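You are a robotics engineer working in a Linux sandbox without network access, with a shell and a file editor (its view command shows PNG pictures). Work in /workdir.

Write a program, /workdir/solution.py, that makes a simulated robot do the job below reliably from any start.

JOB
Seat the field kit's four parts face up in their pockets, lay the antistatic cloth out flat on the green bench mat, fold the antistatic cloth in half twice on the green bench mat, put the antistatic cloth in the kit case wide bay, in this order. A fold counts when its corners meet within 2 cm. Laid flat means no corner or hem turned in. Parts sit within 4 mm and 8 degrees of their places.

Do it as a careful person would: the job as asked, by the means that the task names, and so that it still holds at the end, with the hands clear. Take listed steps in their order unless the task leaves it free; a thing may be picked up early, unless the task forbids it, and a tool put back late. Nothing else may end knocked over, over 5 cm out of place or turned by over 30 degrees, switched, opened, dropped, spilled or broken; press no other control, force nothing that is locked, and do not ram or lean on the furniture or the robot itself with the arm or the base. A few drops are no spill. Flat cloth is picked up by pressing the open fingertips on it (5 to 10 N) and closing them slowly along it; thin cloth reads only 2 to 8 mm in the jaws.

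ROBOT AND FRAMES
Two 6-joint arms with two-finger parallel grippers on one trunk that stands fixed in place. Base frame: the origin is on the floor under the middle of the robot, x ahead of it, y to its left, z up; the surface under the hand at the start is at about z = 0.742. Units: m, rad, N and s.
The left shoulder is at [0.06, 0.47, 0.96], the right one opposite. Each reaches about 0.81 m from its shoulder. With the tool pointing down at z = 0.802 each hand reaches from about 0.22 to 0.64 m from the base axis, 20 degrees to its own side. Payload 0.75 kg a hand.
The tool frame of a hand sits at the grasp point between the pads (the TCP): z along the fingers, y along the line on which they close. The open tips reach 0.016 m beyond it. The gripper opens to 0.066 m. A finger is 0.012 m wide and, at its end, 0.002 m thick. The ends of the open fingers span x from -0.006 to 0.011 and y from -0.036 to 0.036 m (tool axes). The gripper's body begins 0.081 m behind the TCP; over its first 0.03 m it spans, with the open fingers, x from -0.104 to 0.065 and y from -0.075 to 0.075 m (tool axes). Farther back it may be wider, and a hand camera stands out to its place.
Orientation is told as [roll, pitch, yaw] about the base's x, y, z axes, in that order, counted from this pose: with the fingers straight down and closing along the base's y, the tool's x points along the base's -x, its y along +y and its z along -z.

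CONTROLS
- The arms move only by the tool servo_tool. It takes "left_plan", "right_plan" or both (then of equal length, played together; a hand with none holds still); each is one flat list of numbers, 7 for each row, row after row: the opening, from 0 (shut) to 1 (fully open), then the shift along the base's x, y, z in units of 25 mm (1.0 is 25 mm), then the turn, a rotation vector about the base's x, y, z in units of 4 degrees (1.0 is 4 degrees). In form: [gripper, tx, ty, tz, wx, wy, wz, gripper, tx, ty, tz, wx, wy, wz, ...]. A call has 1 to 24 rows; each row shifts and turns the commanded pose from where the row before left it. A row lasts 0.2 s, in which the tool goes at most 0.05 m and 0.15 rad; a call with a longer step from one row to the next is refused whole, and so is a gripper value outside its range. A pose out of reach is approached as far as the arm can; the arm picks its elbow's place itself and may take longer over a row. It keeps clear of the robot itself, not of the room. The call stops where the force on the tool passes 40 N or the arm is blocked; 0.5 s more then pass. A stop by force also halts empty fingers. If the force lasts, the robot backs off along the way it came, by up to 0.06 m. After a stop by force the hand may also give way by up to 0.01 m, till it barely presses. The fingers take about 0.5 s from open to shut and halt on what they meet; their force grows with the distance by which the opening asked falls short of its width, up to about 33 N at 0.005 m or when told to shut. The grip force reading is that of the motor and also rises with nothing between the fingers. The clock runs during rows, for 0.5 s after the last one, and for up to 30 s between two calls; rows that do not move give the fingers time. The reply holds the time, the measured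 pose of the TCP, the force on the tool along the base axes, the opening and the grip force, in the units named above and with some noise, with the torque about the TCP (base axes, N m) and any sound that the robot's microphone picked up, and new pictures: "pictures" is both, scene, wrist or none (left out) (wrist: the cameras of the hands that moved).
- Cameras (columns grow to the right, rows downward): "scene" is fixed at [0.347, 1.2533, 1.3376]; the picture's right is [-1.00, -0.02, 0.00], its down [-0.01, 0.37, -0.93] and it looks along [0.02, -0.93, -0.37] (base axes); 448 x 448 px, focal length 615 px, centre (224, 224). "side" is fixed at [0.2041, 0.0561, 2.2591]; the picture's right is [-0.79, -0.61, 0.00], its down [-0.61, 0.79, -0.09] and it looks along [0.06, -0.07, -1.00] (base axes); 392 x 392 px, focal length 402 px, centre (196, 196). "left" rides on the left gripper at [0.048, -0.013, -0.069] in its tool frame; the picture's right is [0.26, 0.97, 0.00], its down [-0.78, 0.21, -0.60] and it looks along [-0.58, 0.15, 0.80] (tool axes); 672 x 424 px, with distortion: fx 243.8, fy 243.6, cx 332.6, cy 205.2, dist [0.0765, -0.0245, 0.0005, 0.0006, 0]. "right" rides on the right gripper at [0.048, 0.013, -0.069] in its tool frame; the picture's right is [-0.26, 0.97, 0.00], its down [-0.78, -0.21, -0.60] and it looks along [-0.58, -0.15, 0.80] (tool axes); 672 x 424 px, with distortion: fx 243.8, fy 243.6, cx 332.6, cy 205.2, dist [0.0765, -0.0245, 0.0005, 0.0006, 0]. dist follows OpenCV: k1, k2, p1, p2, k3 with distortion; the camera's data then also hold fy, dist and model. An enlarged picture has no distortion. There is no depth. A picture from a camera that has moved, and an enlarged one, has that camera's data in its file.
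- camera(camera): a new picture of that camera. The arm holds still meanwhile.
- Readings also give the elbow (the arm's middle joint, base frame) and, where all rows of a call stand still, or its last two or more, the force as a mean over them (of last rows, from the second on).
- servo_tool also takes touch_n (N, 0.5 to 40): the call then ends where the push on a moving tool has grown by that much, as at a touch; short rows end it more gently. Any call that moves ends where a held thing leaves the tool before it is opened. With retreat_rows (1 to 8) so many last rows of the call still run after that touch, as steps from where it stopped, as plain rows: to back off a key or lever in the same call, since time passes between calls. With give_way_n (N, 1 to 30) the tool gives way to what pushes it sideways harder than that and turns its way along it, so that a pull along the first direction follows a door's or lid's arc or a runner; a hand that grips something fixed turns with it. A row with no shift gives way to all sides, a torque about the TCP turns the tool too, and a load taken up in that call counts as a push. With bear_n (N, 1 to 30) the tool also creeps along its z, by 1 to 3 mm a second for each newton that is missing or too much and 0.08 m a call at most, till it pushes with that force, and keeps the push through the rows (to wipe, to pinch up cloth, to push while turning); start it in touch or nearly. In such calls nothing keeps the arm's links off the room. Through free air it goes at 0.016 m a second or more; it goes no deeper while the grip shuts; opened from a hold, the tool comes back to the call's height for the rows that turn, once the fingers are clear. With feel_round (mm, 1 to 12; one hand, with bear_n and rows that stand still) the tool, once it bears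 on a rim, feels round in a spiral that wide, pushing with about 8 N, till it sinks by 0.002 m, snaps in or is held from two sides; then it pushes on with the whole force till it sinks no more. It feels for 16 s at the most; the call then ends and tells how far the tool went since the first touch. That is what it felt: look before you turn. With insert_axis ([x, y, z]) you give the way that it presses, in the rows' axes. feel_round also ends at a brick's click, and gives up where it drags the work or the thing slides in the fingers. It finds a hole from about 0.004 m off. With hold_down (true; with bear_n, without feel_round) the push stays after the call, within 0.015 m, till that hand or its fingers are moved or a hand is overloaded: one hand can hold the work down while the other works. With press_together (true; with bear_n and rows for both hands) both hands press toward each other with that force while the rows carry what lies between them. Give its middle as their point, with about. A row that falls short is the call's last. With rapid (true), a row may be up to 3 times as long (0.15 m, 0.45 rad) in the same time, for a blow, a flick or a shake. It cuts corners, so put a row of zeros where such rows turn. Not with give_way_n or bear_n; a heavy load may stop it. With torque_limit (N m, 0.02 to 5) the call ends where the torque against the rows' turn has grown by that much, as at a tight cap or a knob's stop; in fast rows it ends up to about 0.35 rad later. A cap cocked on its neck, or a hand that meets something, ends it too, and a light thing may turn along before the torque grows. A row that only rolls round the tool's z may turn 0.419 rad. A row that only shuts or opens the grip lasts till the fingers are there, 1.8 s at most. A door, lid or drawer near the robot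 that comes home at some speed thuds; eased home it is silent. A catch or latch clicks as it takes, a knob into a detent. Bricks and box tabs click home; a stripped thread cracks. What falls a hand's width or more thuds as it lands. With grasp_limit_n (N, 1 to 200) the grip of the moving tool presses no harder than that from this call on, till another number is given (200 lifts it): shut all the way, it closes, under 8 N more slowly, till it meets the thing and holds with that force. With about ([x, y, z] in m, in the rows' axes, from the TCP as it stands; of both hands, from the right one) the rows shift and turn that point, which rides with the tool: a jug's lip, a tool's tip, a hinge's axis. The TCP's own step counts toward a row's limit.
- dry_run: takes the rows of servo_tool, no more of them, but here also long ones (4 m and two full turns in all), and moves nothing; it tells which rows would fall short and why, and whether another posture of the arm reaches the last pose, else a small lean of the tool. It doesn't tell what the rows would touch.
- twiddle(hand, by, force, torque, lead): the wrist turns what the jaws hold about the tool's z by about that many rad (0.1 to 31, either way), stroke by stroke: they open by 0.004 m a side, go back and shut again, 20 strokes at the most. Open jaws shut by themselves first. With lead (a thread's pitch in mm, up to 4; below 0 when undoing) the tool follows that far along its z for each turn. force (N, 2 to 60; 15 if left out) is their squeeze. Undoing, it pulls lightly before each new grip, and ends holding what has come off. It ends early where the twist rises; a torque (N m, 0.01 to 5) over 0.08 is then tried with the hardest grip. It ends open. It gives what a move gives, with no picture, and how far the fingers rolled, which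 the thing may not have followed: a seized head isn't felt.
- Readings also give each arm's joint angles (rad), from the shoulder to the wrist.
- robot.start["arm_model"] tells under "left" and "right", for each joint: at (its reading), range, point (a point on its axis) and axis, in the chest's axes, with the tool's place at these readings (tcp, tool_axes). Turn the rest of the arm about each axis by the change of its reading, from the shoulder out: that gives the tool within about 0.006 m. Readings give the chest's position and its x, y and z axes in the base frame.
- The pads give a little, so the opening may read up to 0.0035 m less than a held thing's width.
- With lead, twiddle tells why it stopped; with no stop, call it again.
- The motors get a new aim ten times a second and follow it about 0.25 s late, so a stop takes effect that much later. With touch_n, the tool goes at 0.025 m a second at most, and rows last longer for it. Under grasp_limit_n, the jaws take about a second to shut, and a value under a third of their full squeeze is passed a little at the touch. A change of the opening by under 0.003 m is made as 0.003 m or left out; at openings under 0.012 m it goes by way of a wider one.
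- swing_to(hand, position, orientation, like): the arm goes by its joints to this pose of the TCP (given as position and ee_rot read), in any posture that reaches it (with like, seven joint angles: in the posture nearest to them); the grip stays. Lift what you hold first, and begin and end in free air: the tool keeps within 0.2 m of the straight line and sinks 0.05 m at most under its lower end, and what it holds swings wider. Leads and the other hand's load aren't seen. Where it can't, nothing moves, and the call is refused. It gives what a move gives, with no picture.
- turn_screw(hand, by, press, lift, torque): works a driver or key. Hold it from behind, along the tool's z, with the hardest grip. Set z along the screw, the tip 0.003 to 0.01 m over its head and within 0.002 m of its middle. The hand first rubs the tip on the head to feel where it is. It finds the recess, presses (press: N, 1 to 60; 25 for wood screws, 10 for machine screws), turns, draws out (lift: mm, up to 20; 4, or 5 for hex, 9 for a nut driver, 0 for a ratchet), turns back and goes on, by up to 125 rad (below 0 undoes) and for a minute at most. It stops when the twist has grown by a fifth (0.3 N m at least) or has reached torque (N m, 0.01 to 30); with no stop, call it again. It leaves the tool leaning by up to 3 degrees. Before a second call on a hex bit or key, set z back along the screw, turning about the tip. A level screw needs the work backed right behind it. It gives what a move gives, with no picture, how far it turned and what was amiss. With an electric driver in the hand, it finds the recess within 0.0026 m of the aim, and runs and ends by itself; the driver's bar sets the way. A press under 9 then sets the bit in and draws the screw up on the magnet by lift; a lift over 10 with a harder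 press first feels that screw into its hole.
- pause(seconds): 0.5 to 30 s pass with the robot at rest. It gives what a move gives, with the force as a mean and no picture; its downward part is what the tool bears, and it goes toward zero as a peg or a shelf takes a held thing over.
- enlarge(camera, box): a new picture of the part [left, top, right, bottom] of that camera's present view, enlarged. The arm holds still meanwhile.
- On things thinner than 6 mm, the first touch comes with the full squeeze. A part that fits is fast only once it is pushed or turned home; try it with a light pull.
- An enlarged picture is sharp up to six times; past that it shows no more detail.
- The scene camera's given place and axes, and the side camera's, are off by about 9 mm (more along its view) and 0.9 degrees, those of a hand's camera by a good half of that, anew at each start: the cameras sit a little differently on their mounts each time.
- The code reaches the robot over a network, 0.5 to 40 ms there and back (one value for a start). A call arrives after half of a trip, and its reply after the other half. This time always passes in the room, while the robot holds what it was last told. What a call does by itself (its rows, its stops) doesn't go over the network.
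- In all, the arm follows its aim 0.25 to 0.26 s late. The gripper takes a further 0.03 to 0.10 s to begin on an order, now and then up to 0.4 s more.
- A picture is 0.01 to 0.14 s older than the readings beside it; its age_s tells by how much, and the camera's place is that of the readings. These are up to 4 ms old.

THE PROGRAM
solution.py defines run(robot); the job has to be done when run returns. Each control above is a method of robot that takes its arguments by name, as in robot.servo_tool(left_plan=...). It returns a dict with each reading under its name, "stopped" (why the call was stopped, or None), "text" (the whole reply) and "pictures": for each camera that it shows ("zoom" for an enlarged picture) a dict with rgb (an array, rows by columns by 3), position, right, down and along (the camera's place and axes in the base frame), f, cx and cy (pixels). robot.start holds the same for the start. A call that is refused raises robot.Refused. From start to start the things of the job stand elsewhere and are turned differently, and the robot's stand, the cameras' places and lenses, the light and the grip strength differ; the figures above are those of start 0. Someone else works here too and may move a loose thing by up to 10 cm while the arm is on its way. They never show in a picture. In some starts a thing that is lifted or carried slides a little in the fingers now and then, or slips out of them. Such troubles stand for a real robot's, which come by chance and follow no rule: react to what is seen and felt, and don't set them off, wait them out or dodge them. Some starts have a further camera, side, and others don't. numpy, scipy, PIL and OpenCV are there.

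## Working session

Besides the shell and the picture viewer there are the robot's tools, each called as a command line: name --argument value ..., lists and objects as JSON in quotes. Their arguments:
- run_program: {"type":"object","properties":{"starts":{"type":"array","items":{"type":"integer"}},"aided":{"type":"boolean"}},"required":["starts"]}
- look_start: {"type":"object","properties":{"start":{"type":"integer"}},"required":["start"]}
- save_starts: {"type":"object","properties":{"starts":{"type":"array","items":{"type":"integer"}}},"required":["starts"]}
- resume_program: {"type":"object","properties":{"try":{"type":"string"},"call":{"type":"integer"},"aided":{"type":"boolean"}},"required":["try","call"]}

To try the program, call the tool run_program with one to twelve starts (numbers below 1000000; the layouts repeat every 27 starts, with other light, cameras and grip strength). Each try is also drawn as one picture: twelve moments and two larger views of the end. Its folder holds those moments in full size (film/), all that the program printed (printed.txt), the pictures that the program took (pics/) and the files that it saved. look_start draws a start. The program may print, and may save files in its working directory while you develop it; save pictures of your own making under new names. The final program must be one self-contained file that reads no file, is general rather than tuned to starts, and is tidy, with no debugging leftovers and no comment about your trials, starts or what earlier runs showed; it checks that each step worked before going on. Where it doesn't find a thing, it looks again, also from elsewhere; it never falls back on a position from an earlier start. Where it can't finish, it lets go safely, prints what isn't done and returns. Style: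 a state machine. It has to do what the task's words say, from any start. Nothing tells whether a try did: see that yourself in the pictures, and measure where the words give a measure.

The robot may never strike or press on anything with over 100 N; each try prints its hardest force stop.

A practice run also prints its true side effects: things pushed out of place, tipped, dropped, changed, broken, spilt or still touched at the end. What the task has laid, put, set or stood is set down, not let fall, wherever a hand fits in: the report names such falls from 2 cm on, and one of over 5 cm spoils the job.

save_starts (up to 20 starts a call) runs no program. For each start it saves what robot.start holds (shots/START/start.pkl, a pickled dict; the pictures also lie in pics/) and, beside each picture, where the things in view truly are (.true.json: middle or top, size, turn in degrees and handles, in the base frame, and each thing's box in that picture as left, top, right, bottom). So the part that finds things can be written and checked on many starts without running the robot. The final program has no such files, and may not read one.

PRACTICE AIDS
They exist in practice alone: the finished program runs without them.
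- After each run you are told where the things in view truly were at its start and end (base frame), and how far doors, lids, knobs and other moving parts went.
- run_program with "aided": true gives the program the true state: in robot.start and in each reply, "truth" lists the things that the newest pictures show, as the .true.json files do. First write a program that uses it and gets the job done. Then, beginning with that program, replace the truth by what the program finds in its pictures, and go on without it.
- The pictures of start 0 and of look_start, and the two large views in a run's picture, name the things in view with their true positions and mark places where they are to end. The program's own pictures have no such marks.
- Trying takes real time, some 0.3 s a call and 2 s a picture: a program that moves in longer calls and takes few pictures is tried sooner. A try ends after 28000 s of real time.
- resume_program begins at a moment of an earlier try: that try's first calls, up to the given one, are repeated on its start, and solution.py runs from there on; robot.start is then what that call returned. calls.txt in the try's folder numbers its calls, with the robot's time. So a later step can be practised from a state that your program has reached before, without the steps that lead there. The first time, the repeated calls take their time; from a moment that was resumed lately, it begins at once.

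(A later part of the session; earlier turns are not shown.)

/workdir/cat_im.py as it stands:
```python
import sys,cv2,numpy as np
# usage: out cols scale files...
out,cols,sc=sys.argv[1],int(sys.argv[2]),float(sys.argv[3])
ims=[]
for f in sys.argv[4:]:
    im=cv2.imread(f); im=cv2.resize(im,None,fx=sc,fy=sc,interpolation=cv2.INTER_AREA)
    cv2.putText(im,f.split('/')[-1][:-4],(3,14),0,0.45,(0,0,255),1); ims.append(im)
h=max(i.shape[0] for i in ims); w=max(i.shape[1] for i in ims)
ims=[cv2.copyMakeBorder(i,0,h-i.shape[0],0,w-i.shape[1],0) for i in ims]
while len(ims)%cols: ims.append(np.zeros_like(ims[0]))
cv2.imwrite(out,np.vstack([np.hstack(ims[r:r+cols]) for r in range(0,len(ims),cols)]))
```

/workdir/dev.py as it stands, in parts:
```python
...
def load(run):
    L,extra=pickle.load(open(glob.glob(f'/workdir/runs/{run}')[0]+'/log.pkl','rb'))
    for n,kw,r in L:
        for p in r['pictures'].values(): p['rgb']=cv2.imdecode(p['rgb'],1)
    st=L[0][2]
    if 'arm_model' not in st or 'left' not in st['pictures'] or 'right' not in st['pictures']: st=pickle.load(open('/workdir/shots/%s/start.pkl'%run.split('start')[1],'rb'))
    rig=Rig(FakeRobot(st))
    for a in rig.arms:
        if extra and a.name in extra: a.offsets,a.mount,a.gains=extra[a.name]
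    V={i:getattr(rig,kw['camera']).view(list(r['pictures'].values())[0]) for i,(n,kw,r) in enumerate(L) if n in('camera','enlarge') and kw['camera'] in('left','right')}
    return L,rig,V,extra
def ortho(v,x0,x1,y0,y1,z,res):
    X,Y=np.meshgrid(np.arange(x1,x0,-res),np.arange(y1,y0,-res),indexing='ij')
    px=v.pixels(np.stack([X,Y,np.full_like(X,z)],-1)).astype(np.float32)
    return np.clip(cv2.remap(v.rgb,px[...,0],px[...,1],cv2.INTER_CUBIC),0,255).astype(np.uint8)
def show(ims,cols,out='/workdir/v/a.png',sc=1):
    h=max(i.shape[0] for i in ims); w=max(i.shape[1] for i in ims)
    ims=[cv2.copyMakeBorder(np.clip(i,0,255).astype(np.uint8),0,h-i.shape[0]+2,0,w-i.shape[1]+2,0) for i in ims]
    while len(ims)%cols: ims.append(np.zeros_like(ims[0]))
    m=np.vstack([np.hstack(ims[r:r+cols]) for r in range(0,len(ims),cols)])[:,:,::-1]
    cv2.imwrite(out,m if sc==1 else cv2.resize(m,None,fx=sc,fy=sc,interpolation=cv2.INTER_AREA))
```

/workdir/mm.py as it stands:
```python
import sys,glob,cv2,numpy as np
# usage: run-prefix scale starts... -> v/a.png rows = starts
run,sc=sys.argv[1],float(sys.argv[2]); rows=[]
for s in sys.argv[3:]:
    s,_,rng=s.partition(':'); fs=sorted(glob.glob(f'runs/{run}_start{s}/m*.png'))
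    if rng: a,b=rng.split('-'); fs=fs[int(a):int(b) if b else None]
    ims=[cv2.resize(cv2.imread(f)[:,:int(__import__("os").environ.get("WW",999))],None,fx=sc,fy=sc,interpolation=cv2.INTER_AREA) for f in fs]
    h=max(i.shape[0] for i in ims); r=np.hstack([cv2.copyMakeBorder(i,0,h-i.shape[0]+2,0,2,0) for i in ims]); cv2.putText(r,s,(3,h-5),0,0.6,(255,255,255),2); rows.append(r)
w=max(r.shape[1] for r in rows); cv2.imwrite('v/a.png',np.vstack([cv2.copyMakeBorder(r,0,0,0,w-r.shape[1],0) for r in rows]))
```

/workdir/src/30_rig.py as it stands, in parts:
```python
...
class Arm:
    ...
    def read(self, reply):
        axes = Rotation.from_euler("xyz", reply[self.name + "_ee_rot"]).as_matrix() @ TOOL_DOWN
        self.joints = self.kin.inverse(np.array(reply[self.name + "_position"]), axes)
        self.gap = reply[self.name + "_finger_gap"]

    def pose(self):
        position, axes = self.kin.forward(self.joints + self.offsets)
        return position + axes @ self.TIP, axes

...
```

```bash
cd /workdir && WW=480 python mm.py 028 0.33 0 1 3 6 10 && for s in 0 1 3 10 16 9; do echo == $s; grep -E "STOP|TROUBLE" runs/028_start$s/log.txt | cut -c1-170 | head -8; done
```

```text
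== 0
60 t60 STOP stopped in row 2 (right hand): the held thing left the tool; the commanded pose is now the measured one
99 t115 STOP stopped in row 4 (left hand): the force on the tool passed its limit at 40 N (the readings are from after the stop); the commanded pose is now the measured o
100 t116 STOP stopped in row 2 (left hand): the force on the tool passed its limit at 40 N (the readings are from after the stop); the commanded pose is now the measured 
122 t139 STOP stopped in row 2 (right hand): the held thing left the tool; the commanded pose is now the measured one
150 t175 STOP stopped in row 4 (left hand): the force on the tool passed its limit at 40 N (the readings are from after the stop); the commanded pose is now the measured 
169 t196 STOP stopped in row 2 (left hand): the held thing left the tool; the commanded pose is now the measured one
172 t199 STOP stopped in row 2 (right hand): the held thing left the tool; the commanded pose is now the measured one
182 t218 STOP stopped in row 4 (right hand): the force on the tool passed its limit at 40 N (the readings are from after the stop); the commanded pose is now the measured
== 1
61 t61 STOP stopped in row 2 (right hand): the held thing left the tool; the commanded pose is now the measured one
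92 t102 STOP stopped in row 2 (left hand): the held thing left the tool; the commanded pose is now the measured one
101 t119 STOP stopped in row 4 (left hand): the force on the tool passed its limit at 40 N (the readings are from after the stop); the commanded pose is now the measured 
122 t142 STOP stopped in row 2 (left hand): the held thing left the tool; the commanded pose is now the measured one
123 t144 STOP stopped in row 2 (left hand): the held thing left the tool; the commanded pose is now the measured one
147 t178 STOP stopped in row 4 (left hand): the force on the tool passed its limit at 40 N (the readings are from after the stop); the commanded pose is now the measured 
167 t201 STOP stopped in row 2 (left hand): the held thing left the tool; the commanded pose is now the measured one
201 t243 STOP stopped in row 2 (right hand): the held thing left the tool; the commanded pose is now the measured one
== 3
99 t116 STOP stopped in row 2 (right hand): the force on the tool passed its limit at 40 N (the readings are from after the stop); the commanded pose is now the measured 
120 t138 STOP stopped in row 2 (right hand): the held thing left the tool; the commanded pose is now the measured one
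131 t150 STOP stopped in row 2 (right hand): the held thing left the tool; the commanded pose is now the measured one
143 t171 STOP stopped in row 4 (right hand): the force on the tool passed its limit at 40 N (the readings are from after the stop); the commanded pose is now the measured
144 t172 STOP stopped in row 3 (right hand): the force on the tool passed its limit at 40 N (the readings are from after the stop); the commanded pose is now the measured
173 t211 STOP stopped in row 4 (right hand): the force on the tool passed its limit at 40 N (the readings are from after the stop); the commanded pose is now the measured
174 t212 STOP stopped in row 3 (right hand): the force on the tool passed its limit at 40 N (the readings are from after the stop); the commanded pose is now the measured
190 t228 STOP stopped in row 1 (left hand): the force on the tool passed its limit at 40 N (the readings are from after the stop); the commanded pose is now the measured 
== 10
61 t61 STOP stopped in row 4 (right hand): the held thing left the tool; the commanded pose is now the measured one
85 t93 STOP stopped in row 2 (right hand): the force on the tool passed its limit at 40 N (the readings are from after the stop); the commanded pose is now the measured o
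101 t110 STOP stopped in row 2 (right hand): the held thing left the tool; the commanded pose is now the measured one
103 t112 STOP stopped in row 2 (right hand): the held thing left the tool; the commanded pose is now the measured one
107 t118 STOP stopped in row 3 (right hand): the held thing left the tool; the commanded pose is now the measured one
120 t131 STOP stopped in row 2 (right hand): the held thing left the tool; the commanded pose is now the measured one
132 t150 STOP stopped in row 2 (right hand): the force on the tool passed its limit at 40 N (the readings are from after the stop); the commanded pose is now the measured
149 t169 STOP stopped in row 2 (right hand): the held thing left the tool; the commanded pose is now the measured one
== 16
87 t95 STOP stopped in row 3 (right hand): the force on the tool passed its limit at 40 N (the readings are from after the stop); the commanded pose is now the measured o
109 t117 STOP stopped in row 2 (right hand): the held thing left the tool; the commanded pose is now the measured one
113 t122 STOP stopped in row 3 (left hand): the force on the tool passed its limit at 45 N (the readings are from after the stop); the commanded pose is now the measured 
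113 t122 TROUBLE carrying the cloth: stopped in row 3 (left hand): the force on the tool passed its limit at 45 N (the readings are from after the stop); the commanded po
137 t145 STOP stopped in row 2 (right hand): the held thing left the tool; the commanded pose is now the measured one
138 t146 STOP stopped in row 2 (left hand): the held thing left the tool; the commanded pose is now the measured one
141 t150 STOP stopped in row 3 (left hand): the held thing left the tool; the commanded pose is now the measured one
161 t169 STOP stopped in row 3 (left hand): the force on the tool passed its limit at 40 N (the readings are from after the stop); the commanded pose is now the measured 
== 9
71 t76 STOP stopped in row 4 (right hand): the force on the tool passed its limit at 40 N (the readings are from after the stop); the commanded pose is now the measured o
72 t78 STOP stopped in row 3 (right hand): the force on the tool passed its limit at 40 N (the readings are from after the stop); the commanded pose is now the measured o
91 t96 STOP stopped in row 2 (left hand): the held thing left the tool; the commanded pose is now the measured one
92 t97 STOP stopped in row 2 (right hand): the held thing left the tool; the commanded pose is now the measured one
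93 t98 STOP stopped in row 2 (left hand): the held thing left the tool; the commanded pose is now the measured one
115 t128 STOP stopped in row 3 (right hand): the force on the tool passed its limit at 40 N (the readings are from after the stop); the commanded pose is now the measured
117 t129 STOP stopped in row 3 (right hand): the force on the tool passed its limit at 40 N (the readings are from after the stop); the commanded pose is now the measured
172 t192 STOP stopped in row 2 (right hand): the held thing left the tool; the commanded pose is now the measured one
```

View /workdir/v/a.png

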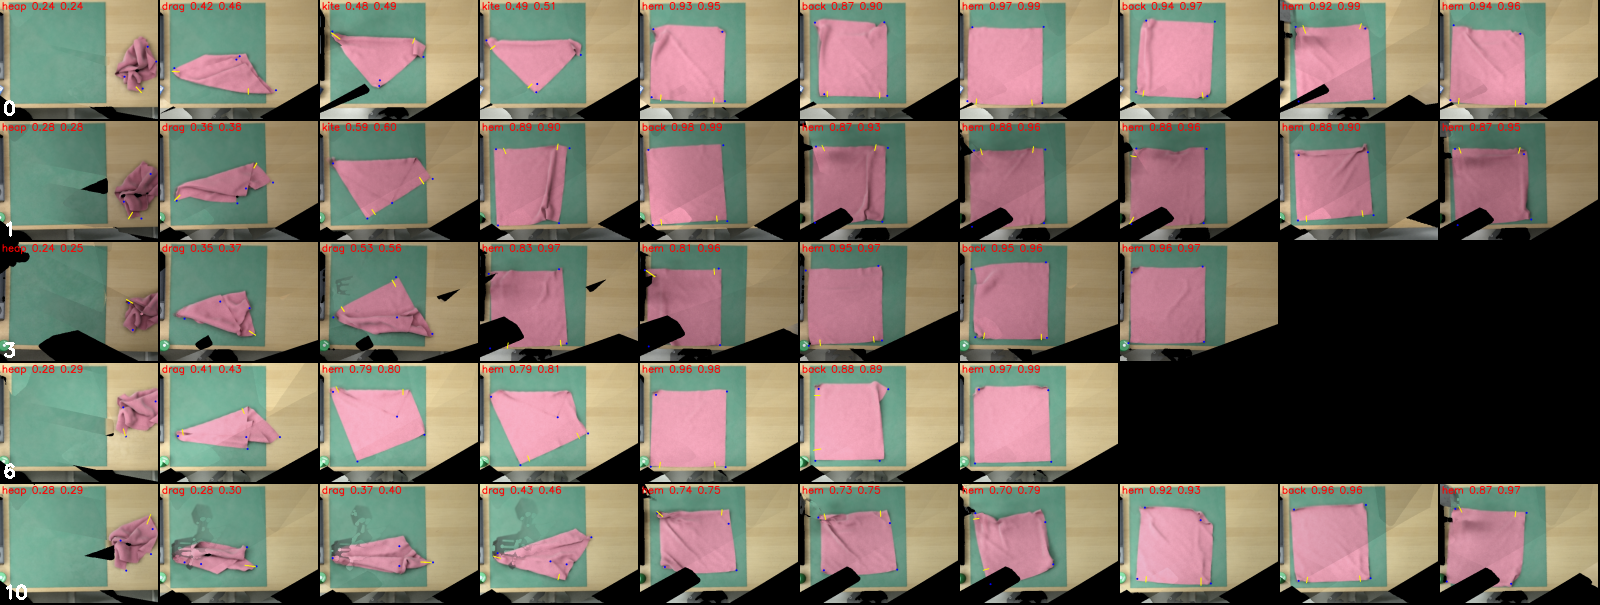

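```bash
cd /workdir && grep -v "left the tool" runs/028_start0/log.txt | cut -c1-150 | sed 's/(the readings.*//; s/the force on the tool passed its limit at//' | head -90
```

```text
40 t37 mat [ 0.4939 -0.086   0.0051] 0.7435
49 t46 SEEN 1 heap 0.24 0.24 [[333, -471, -1], [387, -389, -1], [523, -493, -1], [456, -532, 25]] [79, 104, 110, 123, 128, 128]
61 t61 slid right 0.0 0.0155 0.017
63 t63 P right scoop 0.028 tilt 0.06 0.0023 OK
79 t84 SEEN 2 drag 0.42 0.46 [[425, 112, 11], [479, -185, 22], [325, -349, 3], [464, -169, 1]] [58, 80, 114]
91 t100 slid left -0.0003 0.017 0.017
91 t100 slid right 0.0009 0.0113 0.013
93 t103 P left scoop 0.028 tilt 0.06 0.0017 OK
93 t103 P right scoop 0.02 tilt 0.08 0.002 OK
99 t115 STOP stopped in row 4 (left hand):  40 N 
100 t116 STOP stopped in row 2 (left hand):  40 N 
108 t122 SEEN 3 kite 0.48 0.49 [[592, 121, 1], [370, -94, 1], [477, -292, 1], [345, -91, 1]] [59, 104, 122, 125, 143]
123 t140 slid left -0.0022 0.0143 0.017
123 t140 slid right -0.0002 0.0075 0.013
125 t142 P left scoop 0.028 tilt 0.26 0.0 fail
125 t142 P right scoop 0.02 tilt 0.08 0.0026 OK
142 t159 slid left -0.0008 0.0201 0.024
144 t162 P left scoop 0.042 tilt 0.25 0.0023 OK
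150 t175 STOP stopped in row 4 (left hand):  40 N 
159 t182 SEEN 4 kite 0.49 0.51 [[551, 149, -1], [354, -82, 1], [486, -280, 1], [316, -78, 1]] [81, 102, 110, 119, 121]
173 t200 slid left 0.0053 0.0152 0.013
173 t200 slid right 0.0001 0.0047 0.013
175 t203 P left scoop 0.02 tilt 0.09 0.0017 OK
175 t203 P right scoop 0.02 tilt 0.08 0.0017 OK
182 t218 STOP stopped in row 4 (right hand):  40 N 
191 t227 SEEN 5 hem 0.93 0.95 [[603, 117, 21], [294, 125, 1], [275, -208, 1], [591, -196, 20]] [85, 92, 106, 121]
191 t227 flat? 0.9251 [0.3339 0.3406 0.3437 0.3141] 0.0168 0.0086
201 t239 slid left -0.0005 0.0109 0.013
201 t239 slid right 0.0012 0.0132 0.013
203 t242 P left scoop 0.02 tilt 0.08 0.0017 OK
203 t242 P right scoop 0.02 tilt 0.08 0.002 OK
219 t263 SEEN 6 back 0.87 0.90 [[633, 109, 10], [307, 68, 9], [299, -219, 1], [634, -206, 17]] [84, 89, 98, 102]
219 t263 flat? 0.8667 [0.3476 0.3067 0.3258 0.3042] 0.0057 -0.0277
230 t277 slid left -0.0006 0.0101 0.013
230 t277 slid right 0.0008 0.0118 0.013
232 t279 P left scoop 0.02 tilt 0.08 0.0017 OK
232 t279 P right scoop 0.02 tilt 0.08 0.0017 OK
239 t292 STOP stopped in row 3 (left hand):  40 N 
248 t300 SEEN 7 hem 0.97 0.99 [[276, 144, -1], [612, 122, 13], [613, -203, 6], [266, -197, 0]] [92, 96, 98, 103]
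248 t300 flat? 0.9733 [0.3433 0.3382 0.3454 0.3364] 0.0076 0.0131
258 t313 STOP stopped in row 2 (left hand):  40 N 
259 t314 slid left 0.0007 0.0053 0.013
259 t314 slid right 0.0005 0.0109 0.013
261 t316 P left scoop 0.02 tilt 0.08 0.0017 OK
261 t316 P right scoop 0.02 tilt 0.08 0.002 OK
277 t338 SEEN 8 back 0.94 0.97 [[317, 105, 1], [641, 59, 12], [637, -254, 1], [298, -219, 1]] [95, 97, 116, 126, 143]
277 t338 flat? 0.9399 [0.3435 0.3348 0.3403 0.325 ] 0.0153 -0.0212
291 t355 slid left -0.0004 0.0085 0.013
291 t355 slid right 0.0017 0.012 0.013
293 t358 P left scoop 0.02 tilt 0.08 0.0017 OK
293 t358 P right scoop 0.02 tilt 0.08 0.0017 OK
300 t371 STOP stopped in row 4 (left hand):  40 N 
301 t372 STOP stopped in row 3 (left hand):  40 N 
309 t379 SEEN 9 hem 0.92 0.99 [[613, 107, 16], [274, 93, 1], [288, -250, 1], [606, -210, 15]] [24, 70, 94, 97, 125, 143]
309 t379 flat? 0.9153 [0.3226 0.333  0.3448 0.3393] 0.0128 -0.0099
320 t393 slid left -0.0077 0.0099 0.0138
320 t393 slid right -0.0025 0.008 0.013
321 t395 STOP stopped in row 3 (left hand):  40 N 
322 t396 P left scoop 0.02 tilt 0.75 0.0 fail
322 t396 P right scoop 0.02 tilt 0.36 0.002 OK
334 t409 slid left -0.0073 0.0145 0.0178
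336 t411 P left scoop 0.028 tilt 0.70 0.0017 OK
343 t426 STOP stopped in row 2 (left hand):  40 N 
352 t433 SEEN 10 hem 0.94 0.96 [[621, 116, 5], [280, 131, 1], [264, -213, 1], [582, -187, 16]] [93, 95, 97, 113]
352 t433 flat? 0.9375 [0.3398 0.3429 0.3315 0.3242] 0.01 0.0124
365 t449 slid left 0.0001 0.0129 0.013
365 t449 slid right 0.0039 0.0109 0.013
367 t451 P left scoop 0.02 tilt 0.08 0.0023 OK
367 t451 P right scoop 0.02 tilt 0.08 0.0017 OK
374 t466 real 831.5616
```

```bash
cd /workdir && python - <<'E'
import re
s=open('dev.py').read()
s=s.replace("a.offsets,a.mount,a.gains=extra[a.name]","a.offsets,a.mount,a.gains=extra[a.name][:3]; a.fingers=(list(extra[a.name])+[None])[3]")
s+='''
def calls(L,rig,ids,arms=('left','right')):
    for i in ids:
        n,kw,r=L[i]
        if 'left_position' not in r: print(i,n); continue
        for a in rig.arms:
            if a.name in arms:
                a.read(r); p,ax=a.pose(); plan=kw.get(a.name+'_plan')
                print(i,n[:5],a.name[0],'rows',len(plan)//7 if plan else 0,'tip',p,'tilt %.2f'%np.arccos(-ax[2,2]),'q',a.joints[:3].round(2),'F',np.array(r[a.name+'_force']),'gap',a.gap,{k:v for k,v in kw.items() if 'plan' not in k},(r['stopped'] or '')[:30])
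'''
open('dev.py','w').write(s)
E
python - <<'E'
from dev import *
L,rig,V,extra=load('028_start0')
calls(L,rig,range(96,102),['left']); calls(L,rig,range(179,184),['right']); calls(L,rig,range(236,241),['left']); calls(L,rig,range(254,260),['left'])
print(L[99][2]['text'][:600])
E
```

```text
96 servo l rows 21 tip [0.546  0.1071 0.7556] tilt 0.15 q [-0.63  0.33  0.64] F [-3.6  2.   4.8] gap 0.0017 {} 
97 servo l rows 3 tip [0.559  0.1083 0.7537] tilt 0.15 q [-0.61  0.27  0.53] F [-18.5  12.1   2.9] gap 0.0278 {} 
98 servo l rows 1 tip [0.5591 0.1082 0.7537] tilt 0.15 q [-0.61  0.27  0.53] F [-18.6  12.8   3.8] gap 0.0278 {} 
99 servo l rows 4 tip [0.5878 0.1011 0.8714] tilt 0.25 q [-0.59  0.28  0.16] F [-31.3  20.8   6.6] gap 0.0278 {} stopped in row 4 (left hand): 
100 servo l rows 10 tip [0.5584 0.1152 0.8006] tilt 0.11 q [-0.6   0.3   0.41] F [ 21.9 -14.7  -3.5] gap 0.0658 {} stopped in row 2 (left hand): 
101 servo l rows 1 tip [0.5614 0.114  0.8106] tilt 0.12 q [-0.6   0.31  0.4 ] F [-9.5  6.3 -3.2] gap 0.0658 {} 
179 servo r rows 1 tip [ 0.5966 -0.1646  0.7551] tilt 0.15 q [0.53 0.27 0.52] F [-21.6 -11.2   2.9] gap 0.0017 {} 
180 servo r rows 3 tip [ 0.6106 -0.17    0.7547] tilt 0.14 q [0.52 0.19 0.35] F [-23.2 -13.2   2.8] gap 0.0275 {} 
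181 servo r rows 1 tip [ 0.6107 -0.17    0.7547] tilt 0.14 q [0.52 0.18 0.35] F [-21.8 -13.2   3.5] gap 0.0275 {} 
182 servo r rows 4 tip [ 0.625  -0.1691  0.8097] tilt 0.19 q [0.51 0.17 0.15] F [3.2 1.1 3.3] gap 0.0275 {} stopped in row 4 (right hand):
183 servo r rows 21 tip [ 0.3242 -0.1997  1.1261] tilt 0.18 q [0.82 1.11 0.76] F [ 2.1  2.8 -4.6] gap 0.0655 {} 
236 servo l rows 1 tip [0.5947 0.0735 0.7549] tilt 0.40 q [-0.64  0.27  0.56] F [-16.1  12.7   4.1] gap 0.0017 {} 
237 servo l rows 3 tip [0.609  0.072  0.7575] tilt 0.41 q [-0.63  0.19  0.4 ] F [-23.2  15.6   6.2] gap 0.0278 {} 
238 servo l rows 1 tip [0.6099 0.0714 0.7597] tilt 0.41 q [-0.63  0.19  0.39] F [-20.1  14.8   4.9] gap 0.0278 {} 
239 servo l rows 4 tip [0.6196 0.0711 0.7932] tilt 0.43 q [-0.62  0.21  0.32] F [11.8 -8.4 -1.2] gap 0.0278 {} stopped in row 3 (left hand): 
240 servo l rows 11 tip [0.2981 0.1543 1.1417] tilt 0.14 q [-0.93  1.29  0.95] F [ 1.8 -1.8 -4. ] gap 0.0658 {} 
254 servo l rows 6 tip [0.2743 0.103  0.7428] tilt 0.08 q [-1.08  0.8   1.63] F [-4.   6.8 14.8] gap 0.0255 {'bear_n': 9} 
255 servo l rows 2 tip [0.2745 0.1032 0.7429] tilt 0.07 q [-1.07  0.8   1.62] F [-9.9 13.9 15.2] gap 0.0255 {'bear_n': 9} 
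256 servo l rows 2 tip [0.2744 0.1033 0.7429] tilt 0.07 q [-1.07  0.8   1.62] F [-11.   13.8  13.3] gap 0.0249 {'bear_n': 9} 
257 servo l rows 2 tip [0.2741 0.1034 0.7429] tilt 0.07 q [-1.07  0.79  1.61] F [-15.6  18.7  14. ] gap 0.0241 {'bear_n': 9} 
258 servo l rows 2 tip [0.286  0.1041 0.7439] tilt 0.07 q [-1.05  0.78  1.58] F [ 8.8 -9.6 -0.7] gap 0.0215 {'bear_n': 9} stopped in row 2 (left hand): 
259 servo l rows 2 tip [0.2796 0.1016 0.7448] tilt 0.06 q [-1.06  0.78  1.58] F [-4.3  8.9  5.3] gap 0.002 {'bear_n': 9} 
time: 115.1
left_position: [0.5952, 0.0969, 0.891]
left_ee_rot: [-0.251, -0.187, 0.199]
left_force: [-31.3, 20.8, 6.6]
left_ft_torque: [-0.07, -0.23, -0.02]
left_finger_gap: 0.0278
left_grasp_force: 0.1
left_joint angles: [0.595, 1.1, 0.0, 0.346, 0.047, 1.391, 0.768]
left_elbow: [0.3041, 0.3051, 1.0431]
left hand out of reach, approached as far as the arm can: row 4 (row 4: joint 2 at its end (1 is at the shoulder); short by 0.004 m and 0.0 rad)
right_position: [0.58, -0.2242, 0.8141]
right_ee_rot: [-0.031, 0.049, 1.773]
right_force: [12.1, 4.9, 0.3]
right_ft_torque: [0.01, 0.25, -0.01]
right_
```

```bash
cd /workdir && WW=480 python mm.py 028 0.33 2 9 16 && grep -v "left the tool" runs/028_start2/log.txt | grep -v slid | cut -c1-130 | sed 's/(the readings.*//; s/the force on the tool passed its limit at//' | head -48; python - <<'E'
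from dev import *
L,rig,V,extra=load('028_start16')
calls(L,rig,range(111,115),['left','right']); print(L[113][2]['text'][300:900])
E
```

```text
40 t40 mat [ 0.5024 -0.1405 -0.0003] 0.7441
49 t48 SEEN 1 heap 0.28 0.28 [[342, -554, -1], [458, -497, -1], [519, -650, -1], [407, -664, -1]] [98, 102, 109, 113, 121, 130, 13
62 t65 P right scoop 0.028 tilt 0.06 0.0022 OK
78 t86 SEEN 2 drag 0.41 0.43 [[383, 37, 4], [410, -173, 1], [518, -387, -1], [378, -262, 1]] [79, 94, 106, 123, 130]
93 t105 P left scoop 0.02 tilt 0.08 0.002 OK
93 t105 P right scoop 0.02 tilt 0.08 0.0025 OK
101 t120 STOP stopped in row 3 (left hand):  40 N 
109 t126 SEEN 3 hem 0.49 0.51 [[586, 70, 12], [531, -216, 3], [420, -352, 1], [663, -254, 17]] [81, 92, 92, 127]
126 t147 P left scoop 0.028 tilt 0.65 0.002 OK
126 t147 P right scoop 0.02 tilt 0.08 0.0022 OK
141 t168 SEEN 4 kite 0.33 0.34 [[548, 78, 12], [527, -204, 31], [491, -375, -1], [462, -221, 1]] [69, 94, 110, 127, 136, 142]
158 t188 P left scoop 0.028 tilt 0.31 0.0017 OK
158 t188 P right scoop 0.02 tilt 0.08 0.0022 OK
173 t209 SEEN 5 kite 0.30 0.31 [[540, 57, 11], [521, -210, 26], [491, -384, -1], [460, -239, 1]] [42, 95, 127, 128]
187 t227 P left scoop 0.028 tilt 0.26 0.0 fail
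187 t227 P right scoop 0.02 tilt 0.08 0.0022 OK
202 t243 P left scoop 0.042 tilt 0.25 0.0031 OK
217 t264 SEEN 6 kite 0.29 0.30 [[569, 53, 3], [522, -199, 16], [467, -344, 1], [453, -229, 1]] [44, 107, 126, 131]
234 t285 P left scoop 0.028 tilt 0.35 0.0025 OK
234 t285 P right scoop 0.02 tilt 0.08 0.0022 OK
249 t306 SEEN 7 kite 0.49 0.50 [[555, 80, 1], [356, -101, 16], [548, -366, 8], [348, -161, 1]] [65, 94, 107, 120, 124]
264 t324 P right scoop 0.028 tilt 0.06 0.0017 OK
280 t346 SEEN 8 drag 0.34 0.35 [[419, -388, -1], [374, -233, 23], [416, 52, 6], [386, -244, 1]] [43, 61, 112, 132]
297 t366 P left scoop 0.028 tilt 0.06 0.0022 OK
297 t366 P right scoop 0.02 tilt 0.08 0.0 fail
314 t382 P right scoop 0.028 tilt 0.06 0.0034 OK
329 t402 SEEN 9 kite 0.54 0.54 [[484, -331, 1], [307, -117, 13], [559, 60, 1], [375, -198, 1]] [74, 93, 119, 131]
344 t421 P left scoop 0.02 tilt 0.41 0.0022 OK
344 t421 P right scoop 0.02 tilt 0.08 0.002 OK
360 t445 SEEN 10 hem 0.95 0.95 [[618, -253, 26], [637, 45, 10], [306, 88, 13], [286, -245, 6]] [90, 98, 105, 105]
360 t445 flat? 0.945 [0.3402 0.3402 0.3382 0.3257] 0.0134 0.0166
373 t461 P left scoop 0.02 tilt 0.08 0.002 OK
373 t461 P right scoop 0.02 tilt 0.08 0.0022 OK
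381 t477 real 850.5773
111 servo l rows 3 tip [0.4592 0.0752 0.7441] tilt 0.06 q [-0.74  0.42  0.83] F [-0.5  1.5  6. ] gap 0.0037 {} 
111 servo r rows 3 tip [ 0.395  -0.1919  0.7445] tilt 0.10 q [0.71 0.79 1.61] F [-7.8 -5.7  4.2] gap 0.0016 {} 
112 servo l rows 3 tip [0.4553 0.0829 0.7538] tilt 0.05 q [-0.73  0.43  0.82] F [ -2.6   2.7 -22.3] gap 0.0018 {} 
112 servo r rows 3 tip [ 0.3931 -0.1934  0.7681] tilt 0.07 q [0.71 0.83 1.56] F [ 0.2  0.4 -7.5] gap 0.0016 {} 
113 servo l rows 15 tip [0.45   0.0817 0.7726] tilt 0.05 q [-0.75  0.44  0.77] F [-9.2  7.9  0.4] gap 0.0 {} stopped in row 3 (left hand): 
113 servo r rows 15 tip [ 0.3954 -0.1913  0.7982] tilt 0.06 q [0.71 0.88 1.54] F [2.2 0.3 4.4] gap 0.0016 {} stopped in row 3 (left hand): 
114 servo l rows 1 tip [0.4471 0.0767 0.7855] tilt 0.06 q [-0.76  0.44  0.73] F [-14.3  13.8   0.9] gap 0.0281 {} 
114 servo r rows 1 tip [ 0.3946 -0.1909  0.7969] tilt 0.06 q [0.71 0.88 1.54] F [2.8 1.8 3. ] gap 0.0276 {} 
ight_position: [0.3925, -0.1922, 0.8136]
right_ee_rot: [-0.028, 0.007, 1.23]
right_force: [2.2, 0.3, 4.4]
right_ft_torque: [-0.11, 0.27, -0.09]
right_finger_gap: 0.0016
right_grasp_force: 28.6
right_joint angles: [0.709, 0.492, 0.0, 1.735, -0.035, 0.908, -0.503]
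right_elbow: [0.2069, -0.3441, 1.1959]
left joints allow a turn about the tool's z of: [3.665, -2.269]
right joints allow a turn about the tool's z of: [3.491, -2.443]
chest position: [0.0, 0.0001, 0.9599]
chest axes: [[1.0, -0.0001, 0.0], [0.0001, 1.0, 0.0], [0.0, 0.0, 1.0]]
stops so far: 2, the hardest at 45 N
stopped in row 3 (left 
```

View /workdir/v/a.png

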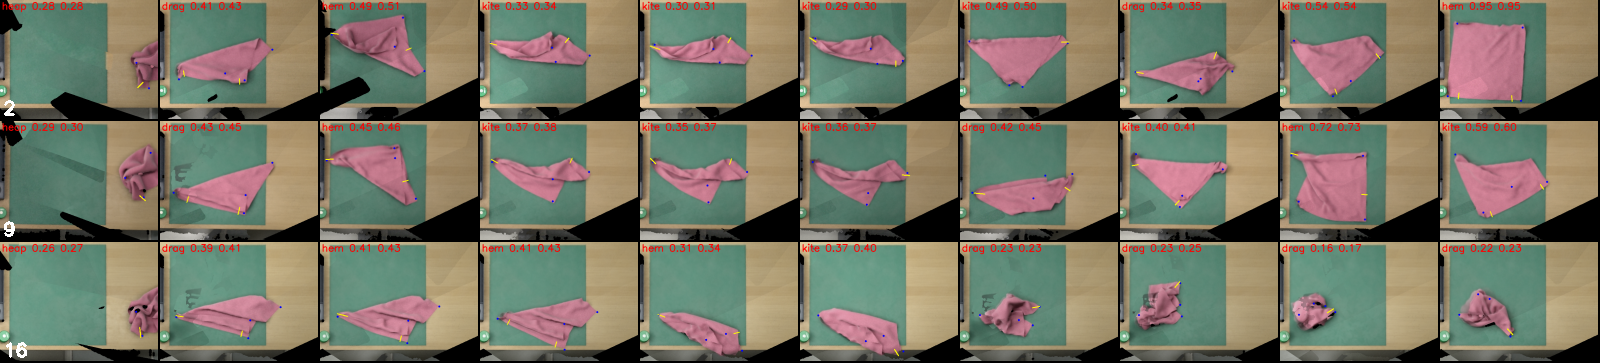

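```bash
cd /workdir && grep -v "left the tool" runs/028_start16/log.txt | grep -v slid | cut -c1-130 | sed 's/(the readings.*//; s/the force on the tool passed its limit at//' | head -48; python - <<'E'
from dev import *
L,rig,V,extra=load('028_start16')
calls(L,rig,list(range(62,74))+list(range(100,113)),['right'] ) if 0 else 0
calls(L,rig,range(82,90),['right']);calls(L,rig,range(104,113),['left'])
E
ls runs/028_start16/film
```

```text
40 t36 mat [ 0.5539 -0.0889  0.0003] 0.743
49 t44 SEEN 1 heap 0.26 0.27 [[369, -473, -1], [478, -444, -1], [548, -602, -1], [445, -567, 9]] [97, 109, 124, 127, 129, 129]
64 t64 P right scoop 0.028 tilt 0.06 0.0 fail
79 t79 P right scoop 0.042 tilt 0.04 0.0016 OK
87 t95 STOP stopped in row 3 (right hand):  40 N 
95 t101 SEEN 2 drag 0.39 0.41 [[454, 100, 12], [358, -226, 1], [499, -374, -1], [439, -236, 7]] [49, 88, 103, 129]
112 t120 P left scoop 0.028 tilt 0.06 0.0018 OK
112 t120 P right scoop 0.02 tilt 0.08 0.0016 OK
113 t122 STOP stopped in row 3 (left hand):  45 N 
113 t122 TROUBLE carrying the cloth: stopped in row 3 (left hand):  45 N 
125 t131 SEEN 3 hem 0.41 0.43 [[455, 95, 8], [336, -222, 1], [502, -368, -1], [437, -226, 4]] [56, 92, 102, 132]
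142 t150 P left scoop 0.028 tilt 0.06 0.0 fail
142 t150 P right scoop 0.02 tilt 0.08 0.0016 OK
160 t168 P left scoop 0.042 tilt 0.04 0.0021 OK
161 t169 STOP stopped in row 3 (left hand):  40 N 
161 t169 TROUBLE carrying the cloth: stopped in row 3 (left hand):  40 N 
173 t179 SEEN 4 hem 0.41 0.43 [[447, 95, 6], [306, -210, -1], [477, -359, -1], [422, -208, 5]] [76, 94, 96, 132, 134, 137]
186 t194 STOP stopped in row 2 (right hand):  40 N 
189 t197 P left scoop 0.02 tilt 0.08 0.0117 OK
189 t197 P right scoop 0.02 tilt 0.08 0.0016 OK
191 t200 STOP stopped in row 6 (right hand):  41 N 
191 t200 TROUBLE carrying the cloth: stopped in row 6 (right hand):  41 N 
203 t210 SEEN 5 hem 0.31 0.34 [[464, 89, 1], [350, -126, 19], [301, -289, -73], [377, -216, 20]] [66, 109, 117, 131, 140]
217 t228 P left scoop 0.028 tilt 0.06 0.0018 OK
217 t228 P right scoop 0.02 tilt 0.08 0.0016 OK
218 t229 STOP stopped in row 3 (left hand):  40 N 
218 t229 TROUBLE carrying the cloth: stopped in row 3 (left hand):  40 N 
230 t238 SEEN 6 kite 0.37 0.40 [[462, 91, 1], [345, -125, 16], [298, -295, -71], [369, -206, 1]] [78, 107, 115, 134, 139]
244 t256 P right scoop 0.028 tilt 0.06 0.0018 OK
253 t273 STOP stopped in row 3 (right hand):  40 N 
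261 t279 SEEN 7 drag 0.23 0.23 [[463, 84, 4], [417, -156, 2], [500, -187, 1], [441, -93, 3]] [81, 83, 97, 114, 115, 124, 137]
278 t298 P right scoop 0.028 tilt 0.06 0.0018 OK
287 t315 STOP stopped in row 3 (right hand):  40 N 
295 t322 SEEN 8 drag 0.23 0.25 [[463, 88, 1], [457, -107, 1], [608, -99, 1], [509, -99, 1]] [84, 95, 101, 105, 107, 127, 130, 134]
311 t340 P right scoop 0.028 tilt 0.45 0.0018 OK
320 t356 STOP stopped in row 3 (right hand):  40 N 
334 t368 SEEN 9 drag 0.16 0.17 [[464, 88, 1], [477, -76, 1], [515, 21, 43], [503, -31, 38]] [72, 107, 111, 119, 130, 133]
348 t386 P right scoop 0.028 tilt 0.12 0.0044 OK
349 t389 STOP stopped in row 10 (right hand):  40 N 
349 t389 TROUBLE drawing the cloth out: stopped in row 10 (right hand):  40 N (the readin
361 t398 SEEN 10 drag 0.22 0.23 [[465, 87, 1], [366, -145, 1], [558, 1, 28], [537, -51, 17]] [69, 76, 110, 136, 140, 143]
378 t418 P right scoop 0.028 tilt 0.06 0.0083 OK
379 t420 STOP stopped in row 10 (right hand):  40 N 
379 t420 TROUBLE drawing the cloth out: stopped in row 10 (right hand):  40 N (the readin
382 t424 real 714.7993
82 servo r rows 24 tip [0.4561 0.0148 0.7767] tilt 0.24 q [0.88 0.35 0.62] F [-13.  -16.4   2.6] gap 0.0014 {} 
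83 servo r rows 3 tip [0.4668 0.0883 0.7524] tilt 0.55 q [0.92 0.25 0.59] F [ -9.  -11.3   5.9] gap 0.0014 {} 
84 servo r rows 2 tip [0.4659 0.1024 0.7523] tilt 0.55 q [0.94 0.18 0.45] F [-14.  -20.8   3.8] gap 0.0283 {} 
85 servo r rows 1 tip [0.4659 0.1024 0.7522] tilt 0.55 q [0.94 0.18 0.45] F [-14.7 -20.5   4.1] gap 0.0283 {} 
86 servo r rows 4 tip [0.4649 0.1194 0.8206] tilt 0.55 q [0.96 0.14 0.13] F [ -9.  -13.4   1.4] gap 0.0283 {} 
87 servo r rows 12 tip [0.4489 0.0927 0.8178] tilt 0.45 q [0.94 0.29 0.41] F [-13.5 -18.    0.8] gap 0.066 {} stopped in row 3 (right hand):
88 servo r rows 0 tip [0.4476 0.0949 0.8191] tilt 0.46 q [0.95 0.29 0.4 ] F [-13.9 -19.3   1.8] gap 0.066 {} 
89 camera
104 servo l rows 6 tip [0.4604 0.0844 0.7433] tilt 0.06 q [-0.72  0.44  0.89] F [-7.5  7.9 14. ] gap 0.0336 {'bear_n': 9} 
105 servo l rows 2 tip [0.4617 0.0821 0.7433] tilt 0.06 q [-0.72  0.43  0.86] F [-14.7  15.5  14.2] gap 0.0334 {'bear_n': 9} 
106 servo l rows 2 tip [0.461  0.079  0.7436] tilt 0.06 q [-0.73  0.42  0.85] F [-12.1  13.9  10.2] gap 0.0267 {'bear_n': 9} 
107 servo l rows 2 tip [0.4605 0.0758 0.7438] tilt 0.07 q [-0.73  0.42  0.85] F [-8.   9.  10.8] gap 0.0202 {'bear_n': 9} 
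108 servo l rows 2 tip [0.4602 0.0739 0.7441] tilt 0.07 q [-0.74  0.42  0.85] F [-0.2  2.4 11.9] gap 0.0138 {'bear_n': 9} 
109 servo l rows 2 tip [0.4593 0.0748 0.7441] tilt 0.07 q [-0.74  0.42  0.85] F [ 3.3 -2.7  4.4] gap 0.0039 {'bear_n': 9} stopped in row 2 (right hand):
110 servo l rows 2 tip [0.4594 0.0751 0.7441] tilt 0.06 q [-0.74  0.41  0.83] F [-13.7  15.   13.1] gap 0.0037 {'bear_n': 9} 
111 servo l rows 3 tip [0.4592 0.0752 0.7441] tilt 0.06 q [-0.74  0.42  0.83] F [-0.5  1.5  6. ] gap 0.0037 {} 
112 servo l rows 3 tip [0.4553 0.0829 0.7538] tilt 0.05 q [-0.73  0.43  0.82] F [ -2.6   2.7 -22.3] gap 0.0018 {} 
00_0s.png
01_25s.png
02_49s.png
03_72s.png
04_95s.png
05_118s.png
06_142s.png
07_176s.png
08_219s.png
09_274s.png
10_344s.png
11_424s.png
```

```bash
cd /workdir && python - <<'E'
from dev import *
L,rig,V,extra=load('028_start16')
ims=[]
for i,v in V.items():
    if i>85 and L[i][1]['camera']=='left': ims.append(ortho(v,0.38,0.54,0.0,0.16,0.744,0.0008))
show(ims[:10],5)
E
python cat_im.py v/b.png 3 0.9 runs/028_start16/film/05_118s.png runs/028_start16/film/09_274s.png runs/028_start16/film/11_424s.png
```

```text
(no output)
```

View /workdir/v/a.png

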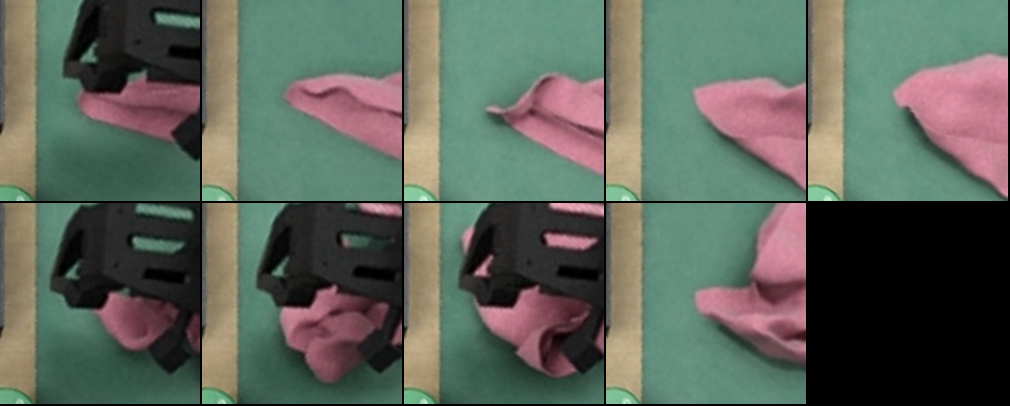

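```bash
cd /workdir && WW=340 python mm.py 028 0.6 0:4-8 6:4-7 3:5-8 10:7-10
```

```text
(no output)
```

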